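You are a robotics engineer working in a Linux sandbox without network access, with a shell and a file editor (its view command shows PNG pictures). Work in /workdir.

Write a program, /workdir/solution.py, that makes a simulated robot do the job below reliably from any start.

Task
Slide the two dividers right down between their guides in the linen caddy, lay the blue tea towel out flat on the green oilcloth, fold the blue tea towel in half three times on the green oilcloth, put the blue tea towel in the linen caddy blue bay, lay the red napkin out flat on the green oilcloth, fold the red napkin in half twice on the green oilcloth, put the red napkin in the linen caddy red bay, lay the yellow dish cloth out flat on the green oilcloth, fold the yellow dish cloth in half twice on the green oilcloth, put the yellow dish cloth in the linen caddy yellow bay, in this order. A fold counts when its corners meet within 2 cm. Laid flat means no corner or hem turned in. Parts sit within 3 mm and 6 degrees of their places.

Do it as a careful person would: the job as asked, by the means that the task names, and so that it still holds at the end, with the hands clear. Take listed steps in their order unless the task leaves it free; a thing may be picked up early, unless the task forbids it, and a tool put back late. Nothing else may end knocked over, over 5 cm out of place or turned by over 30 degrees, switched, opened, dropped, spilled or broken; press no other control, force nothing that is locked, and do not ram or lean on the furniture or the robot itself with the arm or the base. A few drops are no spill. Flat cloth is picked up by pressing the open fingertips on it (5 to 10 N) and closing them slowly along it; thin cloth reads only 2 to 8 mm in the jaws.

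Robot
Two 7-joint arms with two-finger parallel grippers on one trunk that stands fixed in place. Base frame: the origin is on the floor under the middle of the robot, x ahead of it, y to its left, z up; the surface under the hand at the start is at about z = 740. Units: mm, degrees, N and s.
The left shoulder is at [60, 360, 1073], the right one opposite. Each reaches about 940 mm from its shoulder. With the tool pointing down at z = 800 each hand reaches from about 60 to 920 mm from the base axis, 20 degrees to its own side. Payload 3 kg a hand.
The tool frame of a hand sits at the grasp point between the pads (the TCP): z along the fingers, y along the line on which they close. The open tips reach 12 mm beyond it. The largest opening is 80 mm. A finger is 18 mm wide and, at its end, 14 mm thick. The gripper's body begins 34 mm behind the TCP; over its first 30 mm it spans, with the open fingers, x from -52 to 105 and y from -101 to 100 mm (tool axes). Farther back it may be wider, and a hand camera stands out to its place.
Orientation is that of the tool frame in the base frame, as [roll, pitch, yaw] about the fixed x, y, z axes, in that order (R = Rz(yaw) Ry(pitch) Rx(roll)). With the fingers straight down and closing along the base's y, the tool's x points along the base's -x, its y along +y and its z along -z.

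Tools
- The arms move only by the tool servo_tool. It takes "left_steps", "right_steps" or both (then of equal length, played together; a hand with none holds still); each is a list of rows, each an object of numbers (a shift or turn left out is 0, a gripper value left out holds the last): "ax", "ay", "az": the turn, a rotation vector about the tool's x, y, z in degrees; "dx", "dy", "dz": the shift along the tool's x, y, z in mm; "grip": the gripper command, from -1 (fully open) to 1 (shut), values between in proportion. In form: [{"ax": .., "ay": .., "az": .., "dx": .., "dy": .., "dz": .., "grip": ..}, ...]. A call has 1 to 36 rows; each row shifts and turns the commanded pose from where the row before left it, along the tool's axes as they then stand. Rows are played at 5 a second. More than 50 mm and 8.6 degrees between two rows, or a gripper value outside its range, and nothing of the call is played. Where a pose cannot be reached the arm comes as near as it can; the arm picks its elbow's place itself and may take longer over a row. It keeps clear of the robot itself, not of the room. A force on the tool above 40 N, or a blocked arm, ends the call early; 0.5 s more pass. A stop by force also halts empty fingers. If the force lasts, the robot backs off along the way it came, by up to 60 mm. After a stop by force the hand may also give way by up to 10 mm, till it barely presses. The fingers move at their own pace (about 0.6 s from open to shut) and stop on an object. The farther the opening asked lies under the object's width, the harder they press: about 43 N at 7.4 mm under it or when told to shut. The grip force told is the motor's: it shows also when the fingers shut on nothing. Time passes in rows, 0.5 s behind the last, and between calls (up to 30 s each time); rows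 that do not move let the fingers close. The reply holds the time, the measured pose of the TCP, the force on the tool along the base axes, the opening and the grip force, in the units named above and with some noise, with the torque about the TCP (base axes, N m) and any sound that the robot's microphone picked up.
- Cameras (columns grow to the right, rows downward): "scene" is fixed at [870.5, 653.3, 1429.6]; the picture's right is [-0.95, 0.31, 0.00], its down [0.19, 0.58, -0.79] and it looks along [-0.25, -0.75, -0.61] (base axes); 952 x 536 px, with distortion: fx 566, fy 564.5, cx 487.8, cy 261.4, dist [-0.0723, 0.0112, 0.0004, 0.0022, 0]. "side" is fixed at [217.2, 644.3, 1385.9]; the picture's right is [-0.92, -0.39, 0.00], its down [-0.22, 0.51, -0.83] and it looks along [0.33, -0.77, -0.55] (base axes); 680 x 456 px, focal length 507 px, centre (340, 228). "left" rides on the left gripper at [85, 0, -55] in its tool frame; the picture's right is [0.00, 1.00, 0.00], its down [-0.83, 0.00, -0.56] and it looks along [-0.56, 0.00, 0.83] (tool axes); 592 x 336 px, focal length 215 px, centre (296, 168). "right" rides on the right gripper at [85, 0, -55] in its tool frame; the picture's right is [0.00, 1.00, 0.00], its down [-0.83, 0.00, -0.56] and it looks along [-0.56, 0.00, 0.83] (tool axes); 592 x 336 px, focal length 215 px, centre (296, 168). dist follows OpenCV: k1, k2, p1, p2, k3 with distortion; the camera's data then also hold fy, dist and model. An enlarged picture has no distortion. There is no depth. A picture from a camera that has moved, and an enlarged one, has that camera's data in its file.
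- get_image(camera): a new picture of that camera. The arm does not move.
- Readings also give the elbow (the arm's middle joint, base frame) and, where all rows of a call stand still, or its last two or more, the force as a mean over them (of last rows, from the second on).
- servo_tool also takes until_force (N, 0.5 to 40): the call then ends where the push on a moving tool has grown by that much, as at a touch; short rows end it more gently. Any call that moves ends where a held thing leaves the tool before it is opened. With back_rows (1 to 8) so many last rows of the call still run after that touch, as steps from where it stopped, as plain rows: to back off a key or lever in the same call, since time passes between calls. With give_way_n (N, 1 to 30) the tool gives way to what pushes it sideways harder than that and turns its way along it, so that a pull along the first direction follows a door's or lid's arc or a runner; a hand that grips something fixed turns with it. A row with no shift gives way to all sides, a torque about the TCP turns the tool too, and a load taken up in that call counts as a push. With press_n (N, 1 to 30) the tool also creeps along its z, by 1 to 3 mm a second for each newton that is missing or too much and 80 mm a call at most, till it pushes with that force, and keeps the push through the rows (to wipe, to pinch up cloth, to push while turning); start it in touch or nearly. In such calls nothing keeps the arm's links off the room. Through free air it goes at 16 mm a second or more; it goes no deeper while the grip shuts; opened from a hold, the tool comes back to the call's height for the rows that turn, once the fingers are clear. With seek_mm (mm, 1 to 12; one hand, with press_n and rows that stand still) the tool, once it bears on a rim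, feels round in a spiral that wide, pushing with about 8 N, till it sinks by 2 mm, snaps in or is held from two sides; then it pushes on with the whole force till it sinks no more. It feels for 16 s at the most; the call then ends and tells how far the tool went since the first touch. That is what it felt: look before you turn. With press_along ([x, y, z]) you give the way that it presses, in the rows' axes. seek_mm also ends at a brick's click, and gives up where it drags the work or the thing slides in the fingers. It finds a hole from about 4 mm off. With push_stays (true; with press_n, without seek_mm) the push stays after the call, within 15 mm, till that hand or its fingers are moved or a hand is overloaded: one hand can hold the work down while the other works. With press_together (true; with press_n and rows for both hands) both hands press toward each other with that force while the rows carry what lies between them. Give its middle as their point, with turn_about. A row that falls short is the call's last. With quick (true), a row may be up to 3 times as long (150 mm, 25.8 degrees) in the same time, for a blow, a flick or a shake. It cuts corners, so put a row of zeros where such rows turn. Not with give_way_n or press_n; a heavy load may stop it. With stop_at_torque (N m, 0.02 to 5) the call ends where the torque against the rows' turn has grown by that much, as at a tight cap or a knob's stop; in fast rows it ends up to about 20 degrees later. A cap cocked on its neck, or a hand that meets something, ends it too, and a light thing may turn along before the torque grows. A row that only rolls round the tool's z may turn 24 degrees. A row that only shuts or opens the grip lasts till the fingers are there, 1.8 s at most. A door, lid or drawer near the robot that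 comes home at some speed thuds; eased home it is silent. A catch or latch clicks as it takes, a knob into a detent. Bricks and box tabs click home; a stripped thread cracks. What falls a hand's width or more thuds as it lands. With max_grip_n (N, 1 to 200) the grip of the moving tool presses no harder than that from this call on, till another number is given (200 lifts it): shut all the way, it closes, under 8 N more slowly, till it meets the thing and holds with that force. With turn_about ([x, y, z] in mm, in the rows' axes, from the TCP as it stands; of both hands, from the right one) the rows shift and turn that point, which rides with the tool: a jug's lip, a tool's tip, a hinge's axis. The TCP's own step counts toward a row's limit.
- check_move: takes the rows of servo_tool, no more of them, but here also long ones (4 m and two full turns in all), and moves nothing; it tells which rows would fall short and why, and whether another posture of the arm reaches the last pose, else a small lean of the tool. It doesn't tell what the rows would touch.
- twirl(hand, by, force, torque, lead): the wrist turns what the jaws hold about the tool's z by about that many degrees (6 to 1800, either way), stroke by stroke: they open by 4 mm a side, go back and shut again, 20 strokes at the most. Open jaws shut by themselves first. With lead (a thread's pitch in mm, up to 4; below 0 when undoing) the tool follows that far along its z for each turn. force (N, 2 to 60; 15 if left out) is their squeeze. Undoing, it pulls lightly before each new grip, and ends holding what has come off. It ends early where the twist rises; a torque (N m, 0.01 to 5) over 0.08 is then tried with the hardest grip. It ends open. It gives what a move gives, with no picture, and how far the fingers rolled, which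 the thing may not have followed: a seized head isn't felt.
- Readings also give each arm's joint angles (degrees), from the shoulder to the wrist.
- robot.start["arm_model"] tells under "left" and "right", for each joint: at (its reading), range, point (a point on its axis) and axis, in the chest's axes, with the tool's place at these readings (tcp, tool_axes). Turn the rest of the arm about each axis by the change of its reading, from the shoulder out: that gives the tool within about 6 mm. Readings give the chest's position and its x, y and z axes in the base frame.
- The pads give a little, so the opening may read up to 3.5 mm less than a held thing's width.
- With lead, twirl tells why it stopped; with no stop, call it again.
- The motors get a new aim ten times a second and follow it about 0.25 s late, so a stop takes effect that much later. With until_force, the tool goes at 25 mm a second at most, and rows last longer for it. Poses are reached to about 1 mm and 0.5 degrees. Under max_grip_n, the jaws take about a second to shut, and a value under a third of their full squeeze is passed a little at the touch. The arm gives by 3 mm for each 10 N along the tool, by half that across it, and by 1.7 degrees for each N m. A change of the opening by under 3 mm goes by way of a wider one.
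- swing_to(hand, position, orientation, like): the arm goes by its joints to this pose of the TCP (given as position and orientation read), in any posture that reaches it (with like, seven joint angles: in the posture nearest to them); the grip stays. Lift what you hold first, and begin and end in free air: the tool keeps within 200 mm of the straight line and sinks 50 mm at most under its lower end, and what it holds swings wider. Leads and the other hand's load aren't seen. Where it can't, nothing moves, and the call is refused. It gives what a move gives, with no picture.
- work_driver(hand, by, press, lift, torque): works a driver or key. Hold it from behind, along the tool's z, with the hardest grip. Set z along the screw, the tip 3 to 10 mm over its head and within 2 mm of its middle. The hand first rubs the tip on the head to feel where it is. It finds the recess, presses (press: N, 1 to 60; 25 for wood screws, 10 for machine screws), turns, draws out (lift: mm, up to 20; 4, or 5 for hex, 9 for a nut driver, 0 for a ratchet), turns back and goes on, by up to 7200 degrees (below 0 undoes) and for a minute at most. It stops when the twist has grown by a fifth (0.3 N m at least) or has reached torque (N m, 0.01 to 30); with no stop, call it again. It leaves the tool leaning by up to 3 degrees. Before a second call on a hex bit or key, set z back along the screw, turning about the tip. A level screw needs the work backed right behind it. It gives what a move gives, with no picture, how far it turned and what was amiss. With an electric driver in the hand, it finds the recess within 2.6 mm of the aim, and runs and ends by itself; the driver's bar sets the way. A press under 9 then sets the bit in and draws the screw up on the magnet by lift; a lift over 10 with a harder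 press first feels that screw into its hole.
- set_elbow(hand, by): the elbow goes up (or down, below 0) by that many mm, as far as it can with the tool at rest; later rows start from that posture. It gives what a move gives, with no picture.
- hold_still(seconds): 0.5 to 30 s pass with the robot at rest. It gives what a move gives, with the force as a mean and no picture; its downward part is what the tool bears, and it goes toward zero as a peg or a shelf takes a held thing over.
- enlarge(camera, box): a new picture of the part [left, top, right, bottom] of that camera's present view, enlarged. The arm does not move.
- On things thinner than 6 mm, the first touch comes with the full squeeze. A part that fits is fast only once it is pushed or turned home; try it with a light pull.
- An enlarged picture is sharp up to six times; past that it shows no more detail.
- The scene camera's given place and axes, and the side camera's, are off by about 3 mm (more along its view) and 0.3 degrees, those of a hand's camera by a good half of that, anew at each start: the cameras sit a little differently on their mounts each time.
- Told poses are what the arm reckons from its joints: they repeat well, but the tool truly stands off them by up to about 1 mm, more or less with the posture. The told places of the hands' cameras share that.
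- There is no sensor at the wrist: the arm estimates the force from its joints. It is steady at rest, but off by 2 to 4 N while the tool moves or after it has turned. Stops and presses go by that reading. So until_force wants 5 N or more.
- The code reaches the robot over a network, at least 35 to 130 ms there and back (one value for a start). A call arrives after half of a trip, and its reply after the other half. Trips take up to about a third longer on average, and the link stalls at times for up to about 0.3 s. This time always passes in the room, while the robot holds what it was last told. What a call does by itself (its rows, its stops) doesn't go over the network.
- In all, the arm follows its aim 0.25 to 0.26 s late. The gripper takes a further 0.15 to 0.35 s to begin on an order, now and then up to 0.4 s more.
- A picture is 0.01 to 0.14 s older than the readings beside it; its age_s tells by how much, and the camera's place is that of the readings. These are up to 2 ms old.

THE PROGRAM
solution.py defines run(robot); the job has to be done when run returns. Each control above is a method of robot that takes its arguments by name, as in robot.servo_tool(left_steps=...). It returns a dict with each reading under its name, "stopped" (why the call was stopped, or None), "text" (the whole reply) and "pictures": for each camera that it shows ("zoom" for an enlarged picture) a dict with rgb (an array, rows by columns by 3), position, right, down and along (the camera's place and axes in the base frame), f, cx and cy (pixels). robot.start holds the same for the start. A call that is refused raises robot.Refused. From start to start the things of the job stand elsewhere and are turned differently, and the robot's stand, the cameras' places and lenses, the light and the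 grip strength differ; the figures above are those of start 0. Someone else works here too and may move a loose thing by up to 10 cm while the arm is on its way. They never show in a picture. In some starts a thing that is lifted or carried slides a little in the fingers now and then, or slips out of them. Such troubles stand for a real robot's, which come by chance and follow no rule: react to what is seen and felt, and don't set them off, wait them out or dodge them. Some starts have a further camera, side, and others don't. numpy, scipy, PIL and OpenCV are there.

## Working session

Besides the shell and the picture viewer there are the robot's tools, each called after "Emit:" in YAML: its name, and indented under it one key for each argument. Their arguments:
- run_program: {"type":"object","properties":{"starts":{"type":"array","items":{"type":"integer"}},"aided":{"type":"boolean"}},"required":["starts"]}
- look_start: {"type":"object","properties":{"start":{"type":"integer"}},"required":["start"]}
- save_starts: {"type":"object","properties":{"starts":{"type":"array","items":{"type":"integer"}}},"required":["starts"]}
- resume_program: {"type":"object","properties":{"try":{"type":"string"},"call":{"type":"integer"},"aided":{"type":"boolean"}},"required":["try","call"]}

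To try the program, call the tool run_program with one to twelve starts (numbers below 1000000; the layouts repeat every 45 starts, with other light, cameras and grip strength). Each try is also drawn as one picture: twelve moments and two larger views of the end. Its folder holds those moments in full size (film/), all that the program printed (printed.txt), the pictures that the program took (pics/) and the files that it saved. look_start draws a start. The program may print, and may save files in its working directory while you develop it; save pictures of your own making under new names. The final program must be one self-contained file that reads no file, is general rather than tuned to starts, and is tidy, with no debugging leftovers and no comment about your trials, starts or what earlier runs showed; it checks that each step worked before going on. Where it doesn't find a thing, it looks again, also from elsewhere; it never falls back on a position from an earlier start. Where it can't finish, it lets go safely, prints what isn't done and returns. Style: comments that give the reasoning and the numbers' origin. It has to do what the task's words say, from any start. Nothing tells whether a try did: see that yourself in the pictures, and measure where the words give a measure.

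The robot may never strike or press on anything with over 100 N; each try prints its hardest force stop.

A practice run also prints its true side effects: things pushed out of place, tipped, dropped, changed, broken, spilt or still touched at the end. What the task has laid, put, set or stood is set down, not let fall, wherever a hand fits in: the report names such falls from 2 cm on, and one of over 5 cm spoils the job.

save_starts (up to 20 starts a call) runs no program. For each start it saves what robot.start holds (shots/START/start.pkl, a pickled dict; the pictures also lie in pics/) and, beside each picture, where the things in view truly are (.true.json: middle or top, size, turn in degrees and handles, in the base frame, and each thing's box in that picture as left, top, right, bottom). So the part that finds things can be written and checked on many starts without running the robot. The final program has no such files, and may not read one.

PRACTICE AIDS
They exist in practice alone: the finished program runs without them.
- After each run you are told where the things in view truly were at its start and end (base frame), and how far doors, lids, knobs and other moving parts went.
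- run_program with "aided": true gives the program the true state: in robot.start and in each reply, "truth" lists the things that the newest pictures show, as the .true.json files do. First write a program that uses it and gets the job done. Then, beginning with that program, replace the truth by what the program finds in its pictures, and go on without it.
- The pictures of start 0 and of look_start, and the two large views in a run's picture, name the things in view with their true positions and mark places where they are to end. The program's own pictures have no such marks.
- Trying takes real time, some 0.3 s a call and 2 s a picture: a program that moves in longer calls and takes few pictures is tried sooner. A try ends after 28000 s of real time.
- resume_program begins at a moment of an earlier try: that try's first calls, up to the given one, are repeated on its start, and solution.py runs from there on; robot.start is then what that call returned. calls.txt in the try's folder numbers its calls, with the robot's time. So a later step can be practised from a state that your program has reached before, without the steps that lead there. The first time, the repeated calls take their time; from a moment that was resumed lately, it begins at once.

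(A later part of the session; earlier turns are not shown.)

View /workdir/view/a.png

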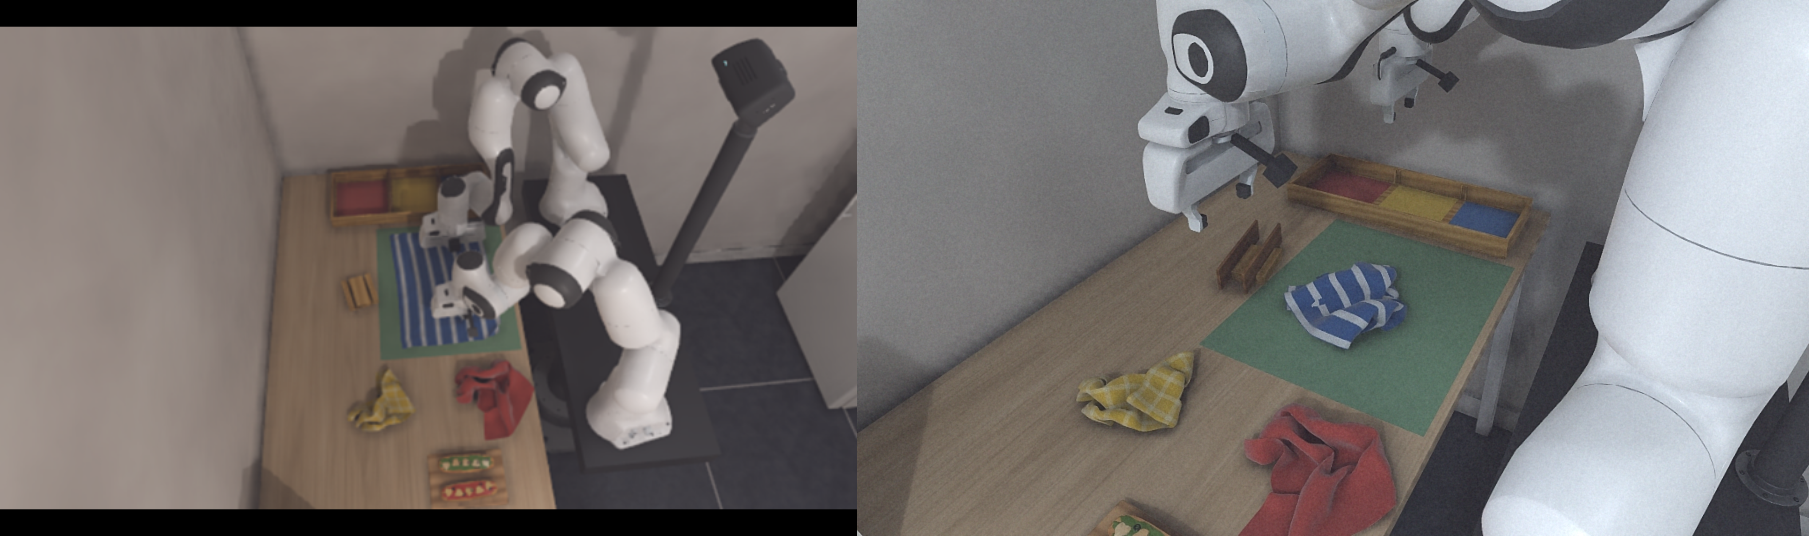

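```bash
cd /workdir && wc -l src/*.py && cat src/10_head.py src/20_arms.py
```

```text
   116 src/10_head.py
   201 src/20_arms.py
   139 src/30_vision.py
   171 src/40_shape.py
   261 src/50_bench.py
   445 src/52_caddy.py
   237 src/55_pinch.py
   396 src/60_spread.py
   192 src/65_fold.py
    27 src/80_job.py
  2185 total
import itertools
import math
from collections import namedtuple

import cv2
import numpy as np
from scipy import ndimage, optimize
from scipy.spatial.transform import Rotation

HANDS = ("left", "right")
OTHER = {"left": "right", "right": "left"}
SIDE = {"left": 1.0, "right": -1.0}         # the sign of y on each hand's own side
UP = np.array([0.0, 0.0, 1.0])

TABLE = 740.0                               # height of the table top, as given
TOUCH = TABLE + 12.0                        # height of the TCP with the finger tips on the table
FLOOR = TABLE + 6.0                         # of the caddy, and of the slots in the dividers' stand
GIVE = 0.3                                  # mm that an arm gives for each newton along the tool
LAYER = 2.0                                 # what one layer of cloth reads in the jaws


class Trouble(Exception):
    """A step did not go as planned; the caller tries again or gives up."""


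def vec(*values):
    return np.array(values, float)


def unit(v):
    return v / max(np.linalg.norm(v), 1e-9)


def dist(a, b):
    return float(np.linalg.norm(np.asarray(a, float) - b))


def heading(v):
    return math.degrees(math.atan2(v[1], v[0]))


def toward(angle):
    return vec(math.cos(math.radians(angle)), math.sin(math.radians(angle)))


def left_of(v):
    return vec(-v[1], v[0])


def turned(v, angle):
    cos, sin = toward(angle)
    return cos * v + sin * left_of(v)


def wrap(angle, about=0.0, period=360.0):
    return (angle - about + period / 2) % period - period / 2 + about


def at(xy, z):
    return vec(xy[0], xy[1], z)


def eased(share):
    return share * share * (3.0 - 2.0 * share)


def tilt(lean):
    """The rotation that swings downward fingers toward the level direction `lean` (degrees)."""
    return cv2.Rodrigues(np.radians([lean[1], -lean[0], 0.0]))[0]


class Stance:
    """A pose with the fingers down, in numbers that can be blended without losing whole turns.
    The jaws close across the heading `yaw`, and the hand's camera sits opposite to it."""

    def __init__(self, spot, yaw=0.0, lean=(0.0, 0.0)):
        self.spot, self.yaw, self.lean = np.asarray(spot, float), yaw, np.asarray(lean, float)
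        cos, sin = toward(yaw)
        self.axes = tilt(self.lean) @ [[-cos, -sin, 0], [-sin, cos, 0], [0, 0, -1]]

    @staticmethod
    def of(spot, axes, about):
        """The stance with these tool axes whose yaw is nearest to `about`."""
        lean = unit(axes[:2, 2]) * math.degrees(math.acos(min(1.0, -axes[2, 2])))
        return Stance(spot, wrap(heading(-tilt(lean).T @ axes[:, 0]), about), lean)

    @property
    def xy(self):
        return self.spot[:2]

    def carry(self, points):
        """Points of the tool frame in the base frame."""
        return self.spot + np.asarray(points) @ self.axes.T

    def moved(self, shift):
        return Stance(self.spot + np.r_[shift, 0.0][:3], self.yaw, self.lean)

    def drawn_back(self, distance):
        return self.moved(-distance * self.axes[:, 2])

    def level(self, z):
        return Stance(at(self.spot, z), self.yaw, self.lean)

    def blend(self, other, share):
        return Stance(self.spot + (other.spot - self.spot) * share,
                      self.yaw + (other.yaw - self.yaw) * share,
                      self.lean + (other.lean - self.lean) * share)

    def angle_to(self, other):
        return math.hypot(other.yaw - self.yaw, dist(other.lean, self.lean))


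def each(stances, change):
    return {hand: change(stance) for hand, stance in stances.items()}


# ---------------------------------------------------------------------------------------------
# The arms: what they can reach, what they would touch, and how they are moved
# ---------------------------------------------------------------------------------------------

SHOULDER = {"left": vec(60, 360, 1073), "right": vec(60, -360, 1073)}
# From robot.start["arm_model"]: the wrist's centre lies 207 mm behind the TCP and 88 mm off the
# tool's axis, and the elbow's range holds it between 201 and 719 mm from the shoulder.
WRIST_BACK, WRIST_OFF, FOLDED, STRETCHED = 207.0, 88.0, 220.0, 712.0
CAMERA_SEAT = vec(85, 0, -55)

# The hand as balls (x, y, z, radius in the tool frame) round the given outline of its body.
HAND_BALLS = np.array([[0, -68, -68, 38], [0, -24, -68, 38], [0, 24, -68, 38], [0, 68, -68, 38],
                       [82, 0, -60, 28], [45, 0, -85, 28], [-25, 0, -65, 31], [0, 0, -130, 56],
                       [-45, 40, -135, 42], [0, 0, -200, 58],
                       [0, 0, -255, 55], [0, 28, -12, 24], [0, -28, -12, 24]], float)
# The rim of the hand's underside, which begins 34 mm behind the TCP.
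HAND_RIM = np.array([[x, y, -34] for x in (-32, 0, 32) for y in (-101, -50, 50, 101)]
                    + [[105, 22, -34], [105, -22, -34], [68, 0, -34], [-52, 0, -34]], float)


def outward(hand, spot):
    return unit((spot[:2] - SHOULDER[hand][:2]))


def wrist_of(hand, stance):
    """Where the wrist's centre comes when it is swung toward the shoulder, as the arm holds it."""
    axis = stance.axes[:, 2]
    back = stance.spot - WRIST_BACK * axis
    home = SHOULDER[hand] - back
    return back + WRIST_OFF * unit(home - (home @ axis) * axis)


def span_of(hand, stance):
    return dist(wrist_of(hand, stance), SHOULDER[hand])


def roll_of(hand, stance):
    """The last joint's angle, roughly: 0 with the camera on the shoulder's side of the hand."""
    return SIDE[hand] * (stance.yaw - heading(outward(hand, stance.spot - WRIST_BACK * stance.axes[:, 2])))


def reaches(hand, stance, spare=0.0):
    """The last joint turns from -209 to 119 degrees; a swung elbow uses up some of that."""
    return FOLDED < span_of(hand, stance) < STRETCHED - spare and -170.0 < roll_of(hand, stance) < 100.0


def eased_reach(hand, stance, most=30.0):
    """The same place with the fingers leaning outward or inward as far as the arm needs it;
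    a degree of lean moves the wrist by 3.6 mm."""
    lean = 0.0
    for _ in range(4):
        span = span_of(hand, Stance(stance.spot, stance.yaw, stance.lean + lean * outward(hand, stance.spot)))
        lean = np.clip(lean + (span - np.clip(span, FOLDED + 25, STRETCHED - 12)) / 3.2, -most, most)
    return Stance(stance.spot, stance.yaw, stance.lean + lean * outward(hand, stance.spot))


def balls_of(hand, stance):
    """Hand, wrist and forearm as balls in the base frame."""
    wrist = wrist_of(hand, stance)
    inward = unit(SHOULDER[hand] - wrist)
    across = at(unit(-left_of(inward)), 0)
    forearm = unit(inward + 0.45 * UP)
    centres = [wrist, wrist + 75 * across, wrist - 30 * across, wrist + 100 * forearm + 55 * across,
               wrist + 100 * forearm, wrist + 200 * forearm]
    return np.vstack([stance.carry(HAND_BALLS[:, :3]), centres]), np.r_[HAND_BALLS[:, 3], 60, 52, 55, 45, 50, 62]


def room_between(stances):
    """The gap between the two arms."""
    (a, ra), (b, rb) = (balls_of(hand, stances[hand]) for hand in HANDS)
    return float((np.linalg.norm(a[:, None] - b[None], axis=2) - ra[:, None] - rb[None]).min())


class Arms:
    """Turns stances in the base frame into the rows of servo_tool and keeps the newest readings."""

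    ROW = 0.2                               # seconds that a row lasts

    def __init__(self, robot):
        self.robot = robot
        self.state = robot.start

    def call(self, tool, **arguments):
        try:
            reply = getattr(self.robot, tool)(**arguments)
        except self.robot.Refused as refusal:
            raise Trouble(f"{tool} was refused: {refusal}") from refusal
        if "left_position" in reply:
            self.state = reply
        dbg_call(self, tool, reply)                                                         #DBG
        return reply

    def stance(self, hand):
        spot = vec(*self.state[hand + "_position"])
        axes = Rotation.from_euler("xyz", self.state[hand + "_orientation"], degrees=True).as_matrix()
        return Stance.of(spot, axes, heading(outward(hand, spot)) + SIDE[hand] * self.state[hand + "_joint angles"][6])

    def stances(self, hands=HANDS):
        return {hand: self.stance(hand) for hand in hands}

    def gap(self, hand):
        return self.state[hand + "_finger_gap"]

    def loaded(self, hand):
        """The jaws squeeze, and something keeps them apart."""
        return self.state[hand + "_grasp_force"] > 5 and self.gap(hand) > 0.9

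    def force(self, hand):                                                                  #DBG
        return vec(*self.state[hand + "_ft_force"])                                         #DBG

    def play(self, tracks, gaps=None, **options):
        """Plays one stance a row for each hand; `gaps` holds one opening, or one for each row,
        for all hands or by hand. Returns why the call was stopped, or None."""
        count = len(next(iter(tracks.values())))
        gaps = gaps if isinstance(gaps, dict) else dict.fromkeys(tracks, gaps)
        last = self.stances(tracks)
        for first in range(0, count, 36):
            steps, quick = {}, False
            for hand, track in tracks.items():
                rows = steps[hand + "_steps"] = []
                for index in range(first, min(count, first + 36)):
                    back = last[hand].axes.T
                    shift = back @ (track[index].spot - last[hand].spot)
                    turn = Rotation.from_matrix(back @ track[index].axes).as_rotvec(degrees=True)
                    quick |= bool(np.linalg.norm(shift) > 49.5 or np.linalg.norm(turn) > 8.5)
                    rows.append(dict(zip(("dx", "dy", "dz", "ax", "ay", "az"), map(float, np.r_[shift, turn]))))
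                    if gaps[hand] is not None:
                        rows[-1]["grip"] = float(1.0 - np.broadcast_to(gaps[hand], count)[index] / 40.0)
                    last[hand] = track[index]
            reply = self.call("servo_tool", **steps, **options, **({"quick": True} if quick else {}))
            if reply["stopped"]:
                return reply["stopped"]
        return None

    def follow(self, tracks, gaps=None, **options):
        """As play, but refuses a way that brings the arms together, and minds a stop."""
        now = self.stances()
        room = min(room_between(now) - 2.0, 2.0)
        for stances in zip(*tracks.values()):
            if room_between({**now, **dict(zip(tracks, stances))}) < room:
                raise Trouble("the arms would meet")
        stopped = self.play(tracks, gaps, **options)
        if stopped:
            raise Trouble(stopped)
        if any(dist(self.stance(hand).spot, track[-1].spot) > 15 for hand, track in tracks.items()):
            say('SHORT', {h: (t[-1].spot, t[-1].yaw, t[-1].lean, self.stance(h).spot, self.state[h + '_joint angles']) for h, t in tracks.items()})   #DBG
            raise Trouble("an arm fell short")

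    def route(self, legs):
        """Straight lines from the present stances; a leg is ({hand: stance}, speed)."""
        last = self.stances({hand for goal, _ in legs for hand in goal})
        tracks = {hand: [] for hand in last}
        for goal, speed in legs:
            goal = {**last, **goal}
            seconds = max(max(dist(goal[hand].spot, last[hand].spot) / speed,
                              last[hand].angle_to(goal[hand]) / 75.0) for hand in last)
            count = max(1, math.ceil(seconds / self.ROW))
            for hand in last:
                tracks[hand] += [last[hand].blend(goal[hand], (row + 1) / count) for row in range(count)]
            last = goal
        return tracks

    def move(self, *goals, speed=500.0, gap=None):
        self.follow(self.route([(goal, speed) for goal in goals]), gap)

    def trace(self, curve, seconds, gaps=None):
        """Follows curve(0..1), which gives {hand: stance}, starting and ending gently."""
        now = self.stances()
        for count in range(max(2, round(seconds / self.ROW)), 60):
            stations = [curve(eased((row + 1) / count)) for row in range(count)]
            if all(dist(a[hand].spot, b[hand].spot) < 120 and a[hand].angle_to(b[hand]) < 17
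                   for a, b in zip([now] + stations, stations) for hand in b):
                break
        self.follow({hand: [station[hand] for station in stations] for hand in stations[0]}, gaps)

    def glide(self, goal, seconds):
        """A straight, gentle move, for hands that carry something."""
        start = self.stances(goal)
        self.trace(lambda share: {hand: start[hand].blend(goal[hand], share) for hand in goal}, seconds)

    def feel(self, hand, goal, force, speed=25.0):
        """Goes slowly toward a stance till something bears on the hand; returns how far it fell short."""
        self.play(self.route([({hand: goal}, speed)]), until_force=force)
        return dist(self.stance(hand).spot, goal.spot)

    def grip(self, hands, gaps, **options):
        """Works the jaws, one row for each opening, with the hands standing still."""
        return self.play({hand: [self.stance(hand)] * len(gaps) for hand in hands}, gaps, **options)

    def raise_elbow(self, hand):
        """Turns of the hand swing the elbow aside bit by bit, toward the wall or the other arm.
        With the third and fifth joints at zero it stands on top again."""
        joints = list(self.state[hand + "_joint angles"])
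        if abs(joints[2]) > 14:
            stance = self.stance(hand)
            joints[0], joints[2], joints[4] = -SIDE[hand] * heading(outward(hand, stance.spot)), 0.0, 0.0
            self.call("swing_to", hand=hand, position=list(map(float, stance.spot)), like=joints,
                      orientation=self.state[hand + "_orientation"])
            say('elbow', hand, self.state[hand + '_joint angles'])                           #DBG
```

```bash
cd /workdir && cat src/55_pinch.py src/65_fold.py
```

```text
# ---------------------------------------------------------------------------------------------
# Taking hold of cloth, and letting go of it
# ---------------------------------------------------------------------------------------------

# stance: with the open tips just over the cloth; jaws: their opening; sense: +1 or -1 for the
# side, across the yaw, of the finger that is on the cloth's inner side.
Grasp = namedtuple("Grasp", "stance jaws sense cost")


def inner_way(stance, sense):
    return sense * left_of(toward(stance.yaw))


def skimming(stance, gap, clearance):
    """The stance at the height where its lowest finger tip clears the table by so much."""
    tips = stance.carry([[x, y, 12] for x in (-7, 7) for y in (-gap / 2 - 11, gap / 2 + 11)])
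    return stance.moved(UP * (TABLE + clearance - tips[:, 2].min()))


# Where both hands work on one line: the middle between them, the heading from the right hand to the
# left one, their distance, and how far their fingers lean toward each other.
Span = namedtuple("Span", "centre line width splay")


def facing(span, z, back=0.0):
    """Both hands on a line, their cameras outward; the fingers lean `back` across it."""
    way = toward(span.line)
    return {hand: Stance(at(span.centre + SIDE[hand] * way * span.width / 2, z), span.line - 180 * (hand == "left"),
                         back * left_of(way) - SIDE[hand] * way * span.splay) for hand in HANDS}


class Pincher:
    """A pinch draws the cloth between the finger tips up into a loop. Cloth keeps a sharp crease,
    so the loop is undone as it was made, by pressing the tips down and opening them."""

    def __init__(self, bench):
        self.bench, self.arms = bench, bench.arms
        self.senses = {"left": 1, "right": -1}      # of each hand's last grasp

    def grasps(self, hand, hold, sight, thickness=LAYER):
        """The ways in which a hand can pinch a hold, the easiest first."""
        easy = heading(outward(hand, hold.xy)) - SIDE[hand] * 35
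        found = []
        for off in (0, 20, -20, 40, -40, 60, -60):
            way = turned(hold.inward, off)
            centre = hold.xy + hold.inward * (hold.tail + hold.jaws / 2)
            if abs(off) > hold.slack or sight.room(centre + np.outer((-1, 0, 1), way * (hold.jaws / 2 + 7))) < 13:
                continue
            for sense in (1, -1):
                yaw = wrap(heading(way) - 90 * sense, easy)
                for pitch in (0, 10, -10, 20, -20):
                    stance = skimming(Stance(at(centre, TOUCH), yaw, pitch * toward(yaw)), hold.jaws, thickness)
                    if self.bench.fits(hand, stance) and self.bench.fits(hand, stance.moved(way * hold.jaws / 2)):
                        found.append(Grasp(stance, hold.jaws, sense, abs(off) / 25 + abs(yaw - easy) / 90 + abs(pitch) / 12))
                        break
        return sorted(found, key=lambda grasp: grasp.cost)

    def bear_down(self, touching, gap, press):
        """Presses at these stances, and leaves the hands' aim there. The arms give like springs,
        so their lag behind the aim tells the force; the joints' own estimate of it, and with that
        the tool's press mode, is erratic where a forearm stands upright."""
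        aims = each(touching, lambda stance: stance.moved(-UP * GIVE * press))
        stopped = self.arms.play({hand: [aim] * 2 for hand, aim in aims.items()}, gap)
        now = self.arms.stances(aims)
        lacking = {hand: GIVE * press - (0.0 if stopped else now[hand].spot[2] - aims[hand].spot[2]) for hand in aims}
        say('bear', [f'z{now[h].spot[2] - 752:.1f} lack{lacking[h]:.1f} f{self.arms.force(h)[2]}' for h in aims])   #DBG
        if max(map(abs, lacking.values())) > 0.3 * GIVE * press:
            self.arms.play({hand: [now[hand].moved(-UP * lacking[hand])] for hand in aims}, gap)

    def work_jaws(self, hands, start, gaps, draw=0.0):
        """Changes the opening from `start` through `gaps` while pressing. The hands shift so that
        the inner fingers stand still, or else go outward by `draw` in all; if those moved inward,
        two hands would pull the cloth out of each other's jaws."""
        now = self.arms.stances(hands)
        shifts = (start - np.array(gaps)) / 2 - np.linspace(0, draw, len(gaps))
        return self.arms.play({hand: [now[hand].moved(inner_way(now[hand], self.senses[hand]) * shift) for shift in shifts]
                               for hand in hands}, gaps)

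    def close(self, grasps, jaws, press):
        """Closes slowly at first, while the cloth begins to buckle."""
        self.bear_down(each(grasps, lambda grasp: grasp.stance), jaws, press)
        self.senses.update(each(grasps, lambda grasp: grasp.sense))
        stopped = self.work_jaws(grasps, jaws, jaws * vec(0.92, 0.84, 0.76, 0.68, 0.59, 0.5, 0.39, 0.25, 0, 0))
        if stopped:
            self.arms.grip(grasps, [0, 0])
        say('pinch', jaws, [f"{h[0]} z{self.arms.stance(h).spot[2] - 752:.1f} g{self.arms.gap(h)} f{self.arms.force(h)[2]}" for h in grasps])   #DBG

    def undo(self, hands, jaws):
        """Eases the jaws, presses and opens them, which draws the loops out flat, and rises."""
        self.arms.move(each(self.arms.stances(hands), lambda stance: skimming(stance, 0, 11)), speed=80)
        self.bear_down(each(self.arms.stances(hands), lambda stance: skimming(stance, 8, LAYER)), 8, 9)
        self.work_jaws(hands, 8, np.interp(range(8), (-1, 5), (8, jaws)), 10)
        self.arms.move(each(self.arms.stances(hands), lambda stance: stance.moved(UP * 25)), speed=120, gap=jaws)

    def stroke(self, hand, start, stance, sense, reach, thickness=LAYER):
        """One finger pins the cloth behind `start`. The other, which a lean of 3.5 degrees keeps just
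        clear of it, opens outward by `reach` and lays down what stands up or is turned in."""
        inner = inner_way(stance, sense)
        shut = skimming(Stance(at(start + 14 * inner, TOUCH), stance.yaw, stance.lean - 3.5 * inner), 0, thickness)
        over = {hand: eased_reach(hand, shut.level(self.bench.CRUISE - 30)), OTHER[hand]: self.bench.aside(OTHER[hand])}
        self.arms.follow(self.arms.route([(over, 550), ({hand: shut.moved(UP * 25)}, 300), ({hand: shut.moved(UP * 3)}, 100)]), 0)
        self.bear_down({hand: shut}, 0, 6)
        self.senses[hand] = sense
        self.work_jaws([hand], 0, np.r_[np.linspace(0, reach, int(reach / 7) + 2)[1:], reach, reach])
        self.arms.move({hand: eased_reach(hand, self.arms.stance(hand).moved(UP * 60))}, speed=250)

    def holding(self, hand):
        return 0.9 < self.arms.gap(hand) < 25

    def make_room(self, cloth, sight):
        """If another cloth reaches into the room that this one and the fingers need, the shut left
        fingers press on its tip and slide it off to the left. Tells whether that was needed."""
        limit = self.bench.middle[1] + cloth.length / 2 + 26
        x, y = (sight.others - self.bench.middle).T
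        others = sight.others[(sight.others[:, 1] < limit) & (y > 0) & (np.abs(x) < self.bench.half[0] - 20)]
        if len(others) < 60:
            return False
        tip = others[others[:, 1] < others[:, 1].min() + 24].mean(0)
        tip = others[np.linalg.norm(others - tip, axis=1).argmin()]
        stance = Stance(at(tip, TOUCH), -90)
        dbg_draw({'left': stance}, 'shove')                                                 #DBG
        self.arms.move({"right": self.bench.aside("right")}, {"left": stance.level(self.bench.CRUISE)}, {"left": stance.moved(UP * 25)}, gap=0)
        self.arms.feel("left", stance.moved(-UP * 3), 5)
        pressing = self.arms.stance("left").moved(-UP * 1.0)
        self.arms.move({"left": pressing.moved(vec(0, limit + 45 - tip[1]))}, speed=120)
        return True

    def approach(self, grasps, jaws):
        """The last stretch slants outward, so that a hem that stands up is laid out and not in."""
        low = each(grasps, lambda grasp: grasp.stance.moved(UP * 4))
        near = each(grasps, lambda grasp: grasp.stance.moved(at(inner_way(grasp.stance, grasp.sense) * 10, 26)))
        over = {hand: eased_reach(hand, stance.level(self.bench.CRUISE)) for hand, stance in near.items()}
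        self.arms.follow(self.arms.route([(over, 550), (near, 350), (low, 80)]), jaws)

    def pinch(self, grasps, press=10):
        """Takes hold, and returns the opening that it began with. Shut on nothing, the jaws read
        0; at 6 mm or more, the cloth stands edgewise between them and will not bear a pull."""
        jaws = max(grasp.jaws for grasp in grasps.values())
        self.approach(grasps, jaws)
        self.close(grasps, jaws, press)
        first = [self.arms.gap(h) for h in grasps]                                          #DBG
        jammed = [hand for hand in grasps if self.arms.gap(hand) > 6]
        if jammed:
            self.arms.follow({hand: [self.arms.stance(hand).moved(UP * 5)] * 4 for hand in jammed})
        second = [self.arms.gap(h) for h in grasps]                                         #DBG
        again = {hand: grasp._replace(stance=grasp.stance.moved(inner_way(grasp.stance, grasp.sense) * 6))
                 for hand, grasp in grasps.items() if not self.holding(hand)}
        if again:
            self.arms.move(each(self.arms.stances(again), lambda stance: stance.moved(UP * 25)), speed=150)
            self.arms.follow(self.arms.route([(each(again, lambda grasp: grasp.stance.moved(UP * rise)), 120)
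                                              for rise in (25, 25, 25, 4)]), jaws + 10)
            self.close(again, jaws + 10, press + 2)
        rec('pinch', jaws=jaws, first=first, second=second, last=[self.arms.gap(h) for h in grasps])   #DBG
        if not all(map(self.holding, grasps)):
            raise Trouble("the pinch missed")
        return jaws

    def trail(self, cloth, hand, jaws):
        """Lifts the cloth by the one hand that holds it and trails it across the oilcloth."""
        drop = 0.9 * math.hypot(cloth.length, cloth.width) - 25
        start = self.bench.middle + (90, SIDE[hand] * 175)
        end = self.bench.middle + (-70, -SIDE[hand] * 105)
        yaw = wrap(heading(start - end) - 90 * self.senses[hand], heading(outward(hand, end)) - SIDE[hand] * 35)
        yaw = heading(outward(hand, end)) + SIDE[hand] * np.clip(roll_of(hand, Stance(at(end, TOUCH), yaw)), -150, 75)
        self.arms.glide({hand: eased_reach(hand, self.arms.stance(hand).level(TABLE + 0.9 * drop), 20)}, 1.4)
        for spot, seconds in ((at(start, TABLE + drop), 1.6), (at(end, TOUCH + 25), 2.2)):
            self.arms.glide({hand: eased_reach(hand, Stance(spot, yaw), 20)}, seconds)
        self.undo([hand], jaws)

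    def let_go(self, cloth):
        """Ends a move that went wrong: what a hand still holds aloft is laid on the oilcloth first."""
        for hand in 2 * HANDS:
            if self.holding(hand) and self.arms.stance(hand).spot[2] > TOUCH + 20:
                try:
                    other = OTHER[hand]
                    self.arms.grip([other], [JAWS])
                    clear = self.arms.stance(other).moved(vec(0, SIDE[other] * 30, 50))
                    self.arms.move({other: eased_reach(other, clear)}, {other: self.bench.aside(other)})
                    self.trail(cloth, hand, JAWS)
                except Trouble as trouble:
                    say('LETGO', trouble)                                                   #DBG
                    continue
        self.arms.grip(HANDS, [JAWS])

    # ----- both hands side by side

    def abreast(self, yaws, x, z, width, lean=0.0):
        """Both hands side by side over the oilcloth, their cameras outward. Next to the caddy
        the right hand leans, which lifts its camera over the rim."""
        stances = {}
        for hand in HANDS:
            # Right of the oilcloth is the caddy; on its left the other cloths may reach onto it.
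            y = self.bench.middle[1] - 8 + SIDE[hand] * width / 2
            aslant = -12.0 * np.clip((self.bench.caddy_edge + 135 - y) / 15, 0, 1)
            stances[hand] = Stance(vec(x, y, z), yaws[hand], (lean, aslant))
            if span_of(hand, stances[hand]) > STRETCHED - 12:
                stances[hand] = eased_reach(hand, stances[hand])
        return stances

    def leaning_back(self, place, least):
        """Near the robot the fingers have to lean back, and the hands' bodies then hang lower.
        place(degrees) gives the stances; they are raised as far as the table and the caddy ask."""
        spare = np.interp(place(0)["right"].spot[2], (TOUCH + 40, TOUCH + 150), (10, 60))
        back = next((back for back in range(least, 44, 3) if span_of("right", place(back)["right"]) > FOLDED + spare), 44)
        rim = np.vstack([stance.carry(HAND_RIM) for stance in place(back).values()])
        rise = max(0.0, (self.bench.floor_under(rim) - rim[:, 2]).max())
        return each(place(back), lambda stance: stance.moved(UP * rise))

    def over_edge(self, place, top, skim, hanging, least):
        """The legs that lower a hanging hem behind the table's near edge and draw it over that:
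        set down from above, a curled corner would be tucked under, but so it arrives level and is
        stroked open. place(x, z, degrees) gives the stances."""
        return [(self.leaning_back(lambda back: place(self.bench.table_edge + x, z, back), least), 220)
                for x, z in ((-28, top), (-28, top - 55), (20, max(skim + 10, top - 130)),
                             (max(70, hanging / 2), skim), (hanging + 17, skim))]

    def swoop(self, stances, jaws):
        """Brings both hands from their lookouts to just over these stances on one line."""
        middle = (stances["left"].xy + stances["right"].xy) / 2
        wide = each(stances, lambda stance: stance.moved(unit(stance.xy - middle) * 40).level(self.bench.CRUISE + 40))
        start = self.arms.stances()
        self.arms.trace(lambda share: self.wheeled(start, wide, share), 1.6, jaws)
        self.arms.follow(self.arms.route([(each(stances, lambda stance: stance.moved(UP * rise)), speed)
                                          for rise, speed in ((26, 300), (4, 80))]), jaws)

    @staticmethod
    def wheeled(start, goal, share):
        """Between two places of both hands, turning about their middle so that they keep apart."""
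        stances = {hand: start[hand].blend(goal[hand], share) for hand in HANDS}
        old, new = (ends["left"].xy - ends["right"].xy for ends in (start, goal))
        line = toward(heading(old) + wrap(heading(new) - heading(old)) * share)
        line *= np.interp(share, (0, 1), (np.linalg.norm(old), np.linalg.norm(new)))
        middle = (stances["left"].xy + stances["right"].xy) / 2
        return {hand: eased_reach(hand, stance.moved(middle + SIDE[hand] * line / 2 - stance.xy))
                for hand, stance in stances.items()}


# ---------------------------------------------------------------------------------------------
# Folding, and putting away
# ---------------------------------------------------------------------------------------------

class Folder(Pincher):
    """The first fold is made by pinching its crease and lifting till the halves hang side by side:
    so they come out even by themselves. Such a pinch loses the lower layers of a folded cloth, so
    the later folds are made by scooping up one end and turning it over like a page."""

    # ----- the first fold

    def crease(self, frame, sides, jaws):
        """The best way to pinch the line from the middle of one of these sides to the opposite one.
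        Upright fingers slip least, so they lean only as far as the wrists need room."""
        found = []
        for side, splay in itertools.product(sides, (-12, -7, 0, 4, 7, 10, 14)):
            ends = [frame.along(k, [0.5])[0] - frame.normals[k] * 17 for k in (side, (side + 2) % 4)]
            for left, right in (ends, ends[::-1]):
                span = Span((left + right) / 2, wrap(heading(left - right), 90), dist(left, right), splay)
                stances = each(facing(span, TOUCH), lambda stance: skimming(stance, jaws, LAYER))
                room = room_between(stances)
                if room > 5 and all(self.bench.fits(hand, stance) for hand, stance in stances.items()):
                    found.append((min(room, 12) - 0.7 * abs(splay) - 0.05 * abs(span.line - 90), span, stances))
        if not found:
            raise Trouble("the crease is out of reach")
        return max(found, key=lambda way: way[0])[1:]

    def take_up(self, stances, jaws):
        grasps = each(stances, lambda stance: Grasp(stance, jaws, 0, 0))
        dbg_draw(grasps, 'M')                                                               #DBG
        self.swoop(stances, jaws)
        self.close(grasps, jaws, 10)
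        D.opt['gaps'] = [self.arms.gap(h) for h in stances]; D.opt['shut'] = own(D.last[1].name)   #DBG
        if not all(map(self.holding, stances)):
            self.undo(grasps, jaws)
            return False
        return True

    def draw_on(self, span, hanging, end):
        """Lifts what the hands hold, lowers its hems behind the table's edge and trails it on
        till its middle lies at `end`."""
        top = TOUCH + hanging + 22
        self.arms.glide(facing(span, top), 0.8 + hanging / 200)
        D.opt.update(up=own(D.last[1].name), upgap=[self.arms.gap(h) for h in HANDS])       #DBG
        square = span._replace(line=90.0)
        legs = self.over_edge(lambda x, z, back: facing(square._replace(centre=vec(x, end[1])), z, back), top, TOUCH + 34, hanging, 18)
        brink, back = vec(self.bench.table_edge - 28, end[1]), -legs.pop(0)[0]["right"].lean[0]
        self.arms.trace(lambda share: facing(span._replace(centre=span.centre + (brink - span.centre) * share,
                                                           line=span.line + (90 - span.line) * share), top, back * share),
                        1.5 + abs(90 - span.line) / 60)
        legs.append((facing(square._replace(centre=end + (hanging / 2, 0)), TOUCH + 18, 18), 130))
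        self.arms.follow(self.arms.route(legs))
        D.opt['laid'] = own(D.last[1].name)                                                 #DBG
        if not all(map(self.holding, HANDS)):
            raise Trouble("the cloth slipped out")

    def halve(self, cloth, frame):
        """Halves the cloth's width, and leaves it as a strip that runs from left to right."""
        jaws = 46
        sides = [k for k in (FAR, LEFT) if frame.lengths[k] < 1.15 * cloth.width]
        span, stances = self.crease(frame, sides, jaws)
        if not self.take_up(stances, jaws):
            return False
        self.draw_on(span, cloth.width / 2 - (jaws / 2 - 5), self.bench.middle + (-10, -15 if cloth.folds == 3 else 0))
        self.arms.grip(HANDS, [60])
        self.arms.move(each(self.arms.stances(), lambda stance: stance.moved(UP * 60)), speed=150)
        return True

    # ----- the later folds

    def scoop(self, frame, bite, layers):
        """Takes all layers at the middle of the left side with the right hand. The outer finger is
        set on the table beside them and the inner one on top; the hand leans so that both bear."""
        thickness, jaws, out = layers * LAYER, bite + 12, frame.normals[LEFT]
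        centre = frame.along(LEFT, [0.5])[0] - out * (bite - jaws / 2)
        lean = -out * math.degrees(math.atan(0.6 * thickness / (jaws + 14)))
        stance = skimming(Stance(at(centre, TOUCH), heading(out) - 90, lean), jaws, 0.4 * thickness)
        grasps = {"right": Grasp(stance, jaws, -1, 0)}
        dbg_draw(grasps, 'P')                                                               #DBG
        self.arms.move({"left": self.bench.aside("left")}, speed=550)
        self.approach(each(grasps, lambda grasp: grasp._replace(stance=stance.moved(UP * 0.6 * thickness))), jaws)
        self.close(grasps, jaws, 10)
        D.opt['gaps'] = [self.arms.gap('right')]; D.opt['shut'] = own(D.last[1].name); prof(self.bench)   #DBG
        if not self.holding("right"):
            self.arms.move({"right": self.arms.stance("right").moved(UP * 40)}, speed=150)
        return self.holding("right")

    def turn_page(self, frame, layers):
        """Carries the left end over to the right one, on a way flatter than a circle so that the
        lower half stays down. Let go, the part in the jaws springs out and covers the rest."""
        bite = opt('bite', *BITES[layers])
        if not self.scoop(frame, bite, layers):
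            return False
        held, out = self.arms.stance("right"), frame.normals[RIGHT]
        spot = frame.along(RIGHT, [0.5])[0] - out * (bite - opt('short', *SHORT[layers]))
        end = self.over_caddy(Stance(at(spot, TOUCH + 2 * layers * LAYER + 3), heading(-out) - 90))
        height = 0.35 * dist(held.xy, end.xy)
        self.arms.trace(lambda share: {"right": held.blend(end, (1 - math.cos(math.pi * share)) / 2)
                                       .moved(UP * height * math.sin(math.pi * share))}, 3.0)
        D.opt['laid'] = own(D.last[1].name); prof(self.bench)                               #DBG
        if not self.holding("right"):
            raise Trouble("the cloth slipped out")
        self.arms.grip(["right"], [40])
        D.opt['turned'] = own(D.last[1].name); prof(self.bench)                             #DBG
        self.arms.move({"right": end.moved(UP * 60)}, speed=150)
        dbg_turned(self.bench, frame)                                                       #DBG
        self.iron(frame.centre + out * 16, heading(out), 2 * layers)
        D.opt['ironed'] = own(D.last[1].name); D.opt['irontop'] = thing(D.last[1].name)['top_z']   #DBG
        # Its corners may be left standing.
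        for corner, way in zip(frame.along(RIGHT, (0, 1)), (left_of(out), -left_of(out))):
            self.stroke("right", corner + way * 18 - out * (bite + 8), Stance(end.spot, end.yaw), 1, bite + 12, 2 * layers * LAYER)
        return True

    def iron(self, xy, yaw, layers, floor=0.0):
        """Presses a crease down with both finger tips, wide apart along it."""
        stance = skimming(eased_reach("right", Stance(at(xy, TOUCH), yaw)), 70, floor + layers * LAYER)
        over = eased_reach("right", stance.level(self.bench.CRUISE - 20))
        self.arms.follow(self.arms.route([({"right": over}, 300), ({"right": stance.moved(UP * 32)}, 200),
                                          ({"right": stance.moved(UP * 3)}, 60)]), 70)
        self.bear_down({"right": stance}, 70, 10)
        self.arms.move({"right": over}, speed=250)

    def over_caddy(self, stance):
        """Leans the right hand till its body clears the caddy."""
        leaning = (Stance(stance.spot, stance.yaw, (0, -lean)) for lean in range(0, 16, 2))
        return next((stance for stance in leaning if self.bench.fits("right", stance.moved(-UP * 3))), stance)

    def fold(self, cloth, sight, first=0):
        """Makes all folds, and returns the sight of the bundle."""
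        for count in range(first, cloth.folds):
            area = sight.area
            for _ in range(3):
                frame = Frame(sight.ring)
                D.frame = frame; before = own(cloth.name)                                   #DBG
                done = self.turn_page(frame, 2 ** count) if count else self.halve(cloth, frame)
                o = dict(D.opt)                                                             #DBG
                sight = self.bench.look(cloth)
                if sight is None:
                    raise Trouble(f"the {cloth.name} was lost from sight")
                dbg_fold(self.bench, cloth, sight, frame, 2 ** count, o, before, area)      #DBG
                if done:
                    break
            if not 0.4 < sight.area / area < 0.64:
                dbg_draw({}, 'bad')                                                         #DBG
                raise Trouble(f"a fold of the {cloth.name} came out uneven")
        return sight

    # ----- putting away

    def stow(self, cloth, sight):
        """Takes the bundle by its last crease, which holds all layers, and trails it into its bay."""
        hand, (bay, _, room) = "right", self.bench.bays[cloth.colour]
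        frame, layers = Frame(sight.ring), 2 ** cloth.folds
        bite = opt('bite', *BITES['stow'])
        D.frame = frame; before = own(cloth.name)                                           #DBG
        length = frame.lengths[[FAR, NEAR]].mean()
        if not self.scoop(frame, bite, layers):
            return False
        hanging = length - bite
        high = self.bench.HIGH_EDGE + 12 + hanging + 20
        self.arms.glide({hand: self.arms.stance(hand).level(high)}, 1.4)
        sideshot(self.bench, hand, hanging); D.opt['up'] = own(cloth.name); D.opt['upgap'] = self.arms.gap(hand)   #DBG
        # The hand starts over the bay's end that is nearer to the caddy's middle.
        way = -1 if bay[0] < self.bench.middle[0] else 1
        last = bay[0] + way * (hanging - length / 2 + 8)
        first = bay[0] - way * (room / 2 + 29)

        def placed(x, z):
            return {hand: eased_reach(hand, Stance(vec(x, bay[1], z), -90 * way))}

        self.arms.glide(placed(first, high), 2.2)
        top, low = TABLE + 30 + 12 + hanging, TOUCH + 6 + layers * LAYER + 10
        self.arms.glide(placed(first, top), 0.6)
        self.arms.trace(lambda share: placed(first + (last - first) * share, np.interp(share, (0, 0.35, 1), (top, top - 12, low))), 2.0)
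        D.opt['laid'] = own(cloth.name); prof(self.bench)                                   #DBG
        if not self.holding(hand):
            raise Trouble("the cloth slipped out")
        self.arms.grip([hand], [40])
        self.arms.move({hand: eased_reach(hand, self.arms.stance(hand).level(self.bench.CRUISE + 20))}, speed=200)
        prof(self.bench); D.opt['preiron'] = own(cloth.name); D.opt['pretop'] = thing(cloth.name)['top_z']   #DBG
        self.iron(vec(bay[0] + way * min(length / 2 - 16, room / 2 - 12), bay[1]), 0, layers, FLOOR - TABLE)
        D.opt['ironed'] = own(cloth.name); D.opt['irontop'] = thing(cloth.name)['top_z']     #DBG
        self.stroke(hand, vec(bay[0] + way * (length / 2 - 44), bay[1]), placed(last, low)[hand], 1, min(76, length - 50),
                    FLOOR - TABLE + layers * LAYER)
        astray = self.bench.astray_in_caddy(cloth)[1].sum()
        dbg_stow(self.bench, cloth, bay, before, astray)                                    #DBG
        if astray > 1500:
            raise Trouble(f"the {cloth.name} hangs out of its bay")
        return True

BITES = {2: (40,), 4: (44,), 'stow': (36, 44)}; SHORT = {2: (-4, 2), 4: (6, 12)}
```

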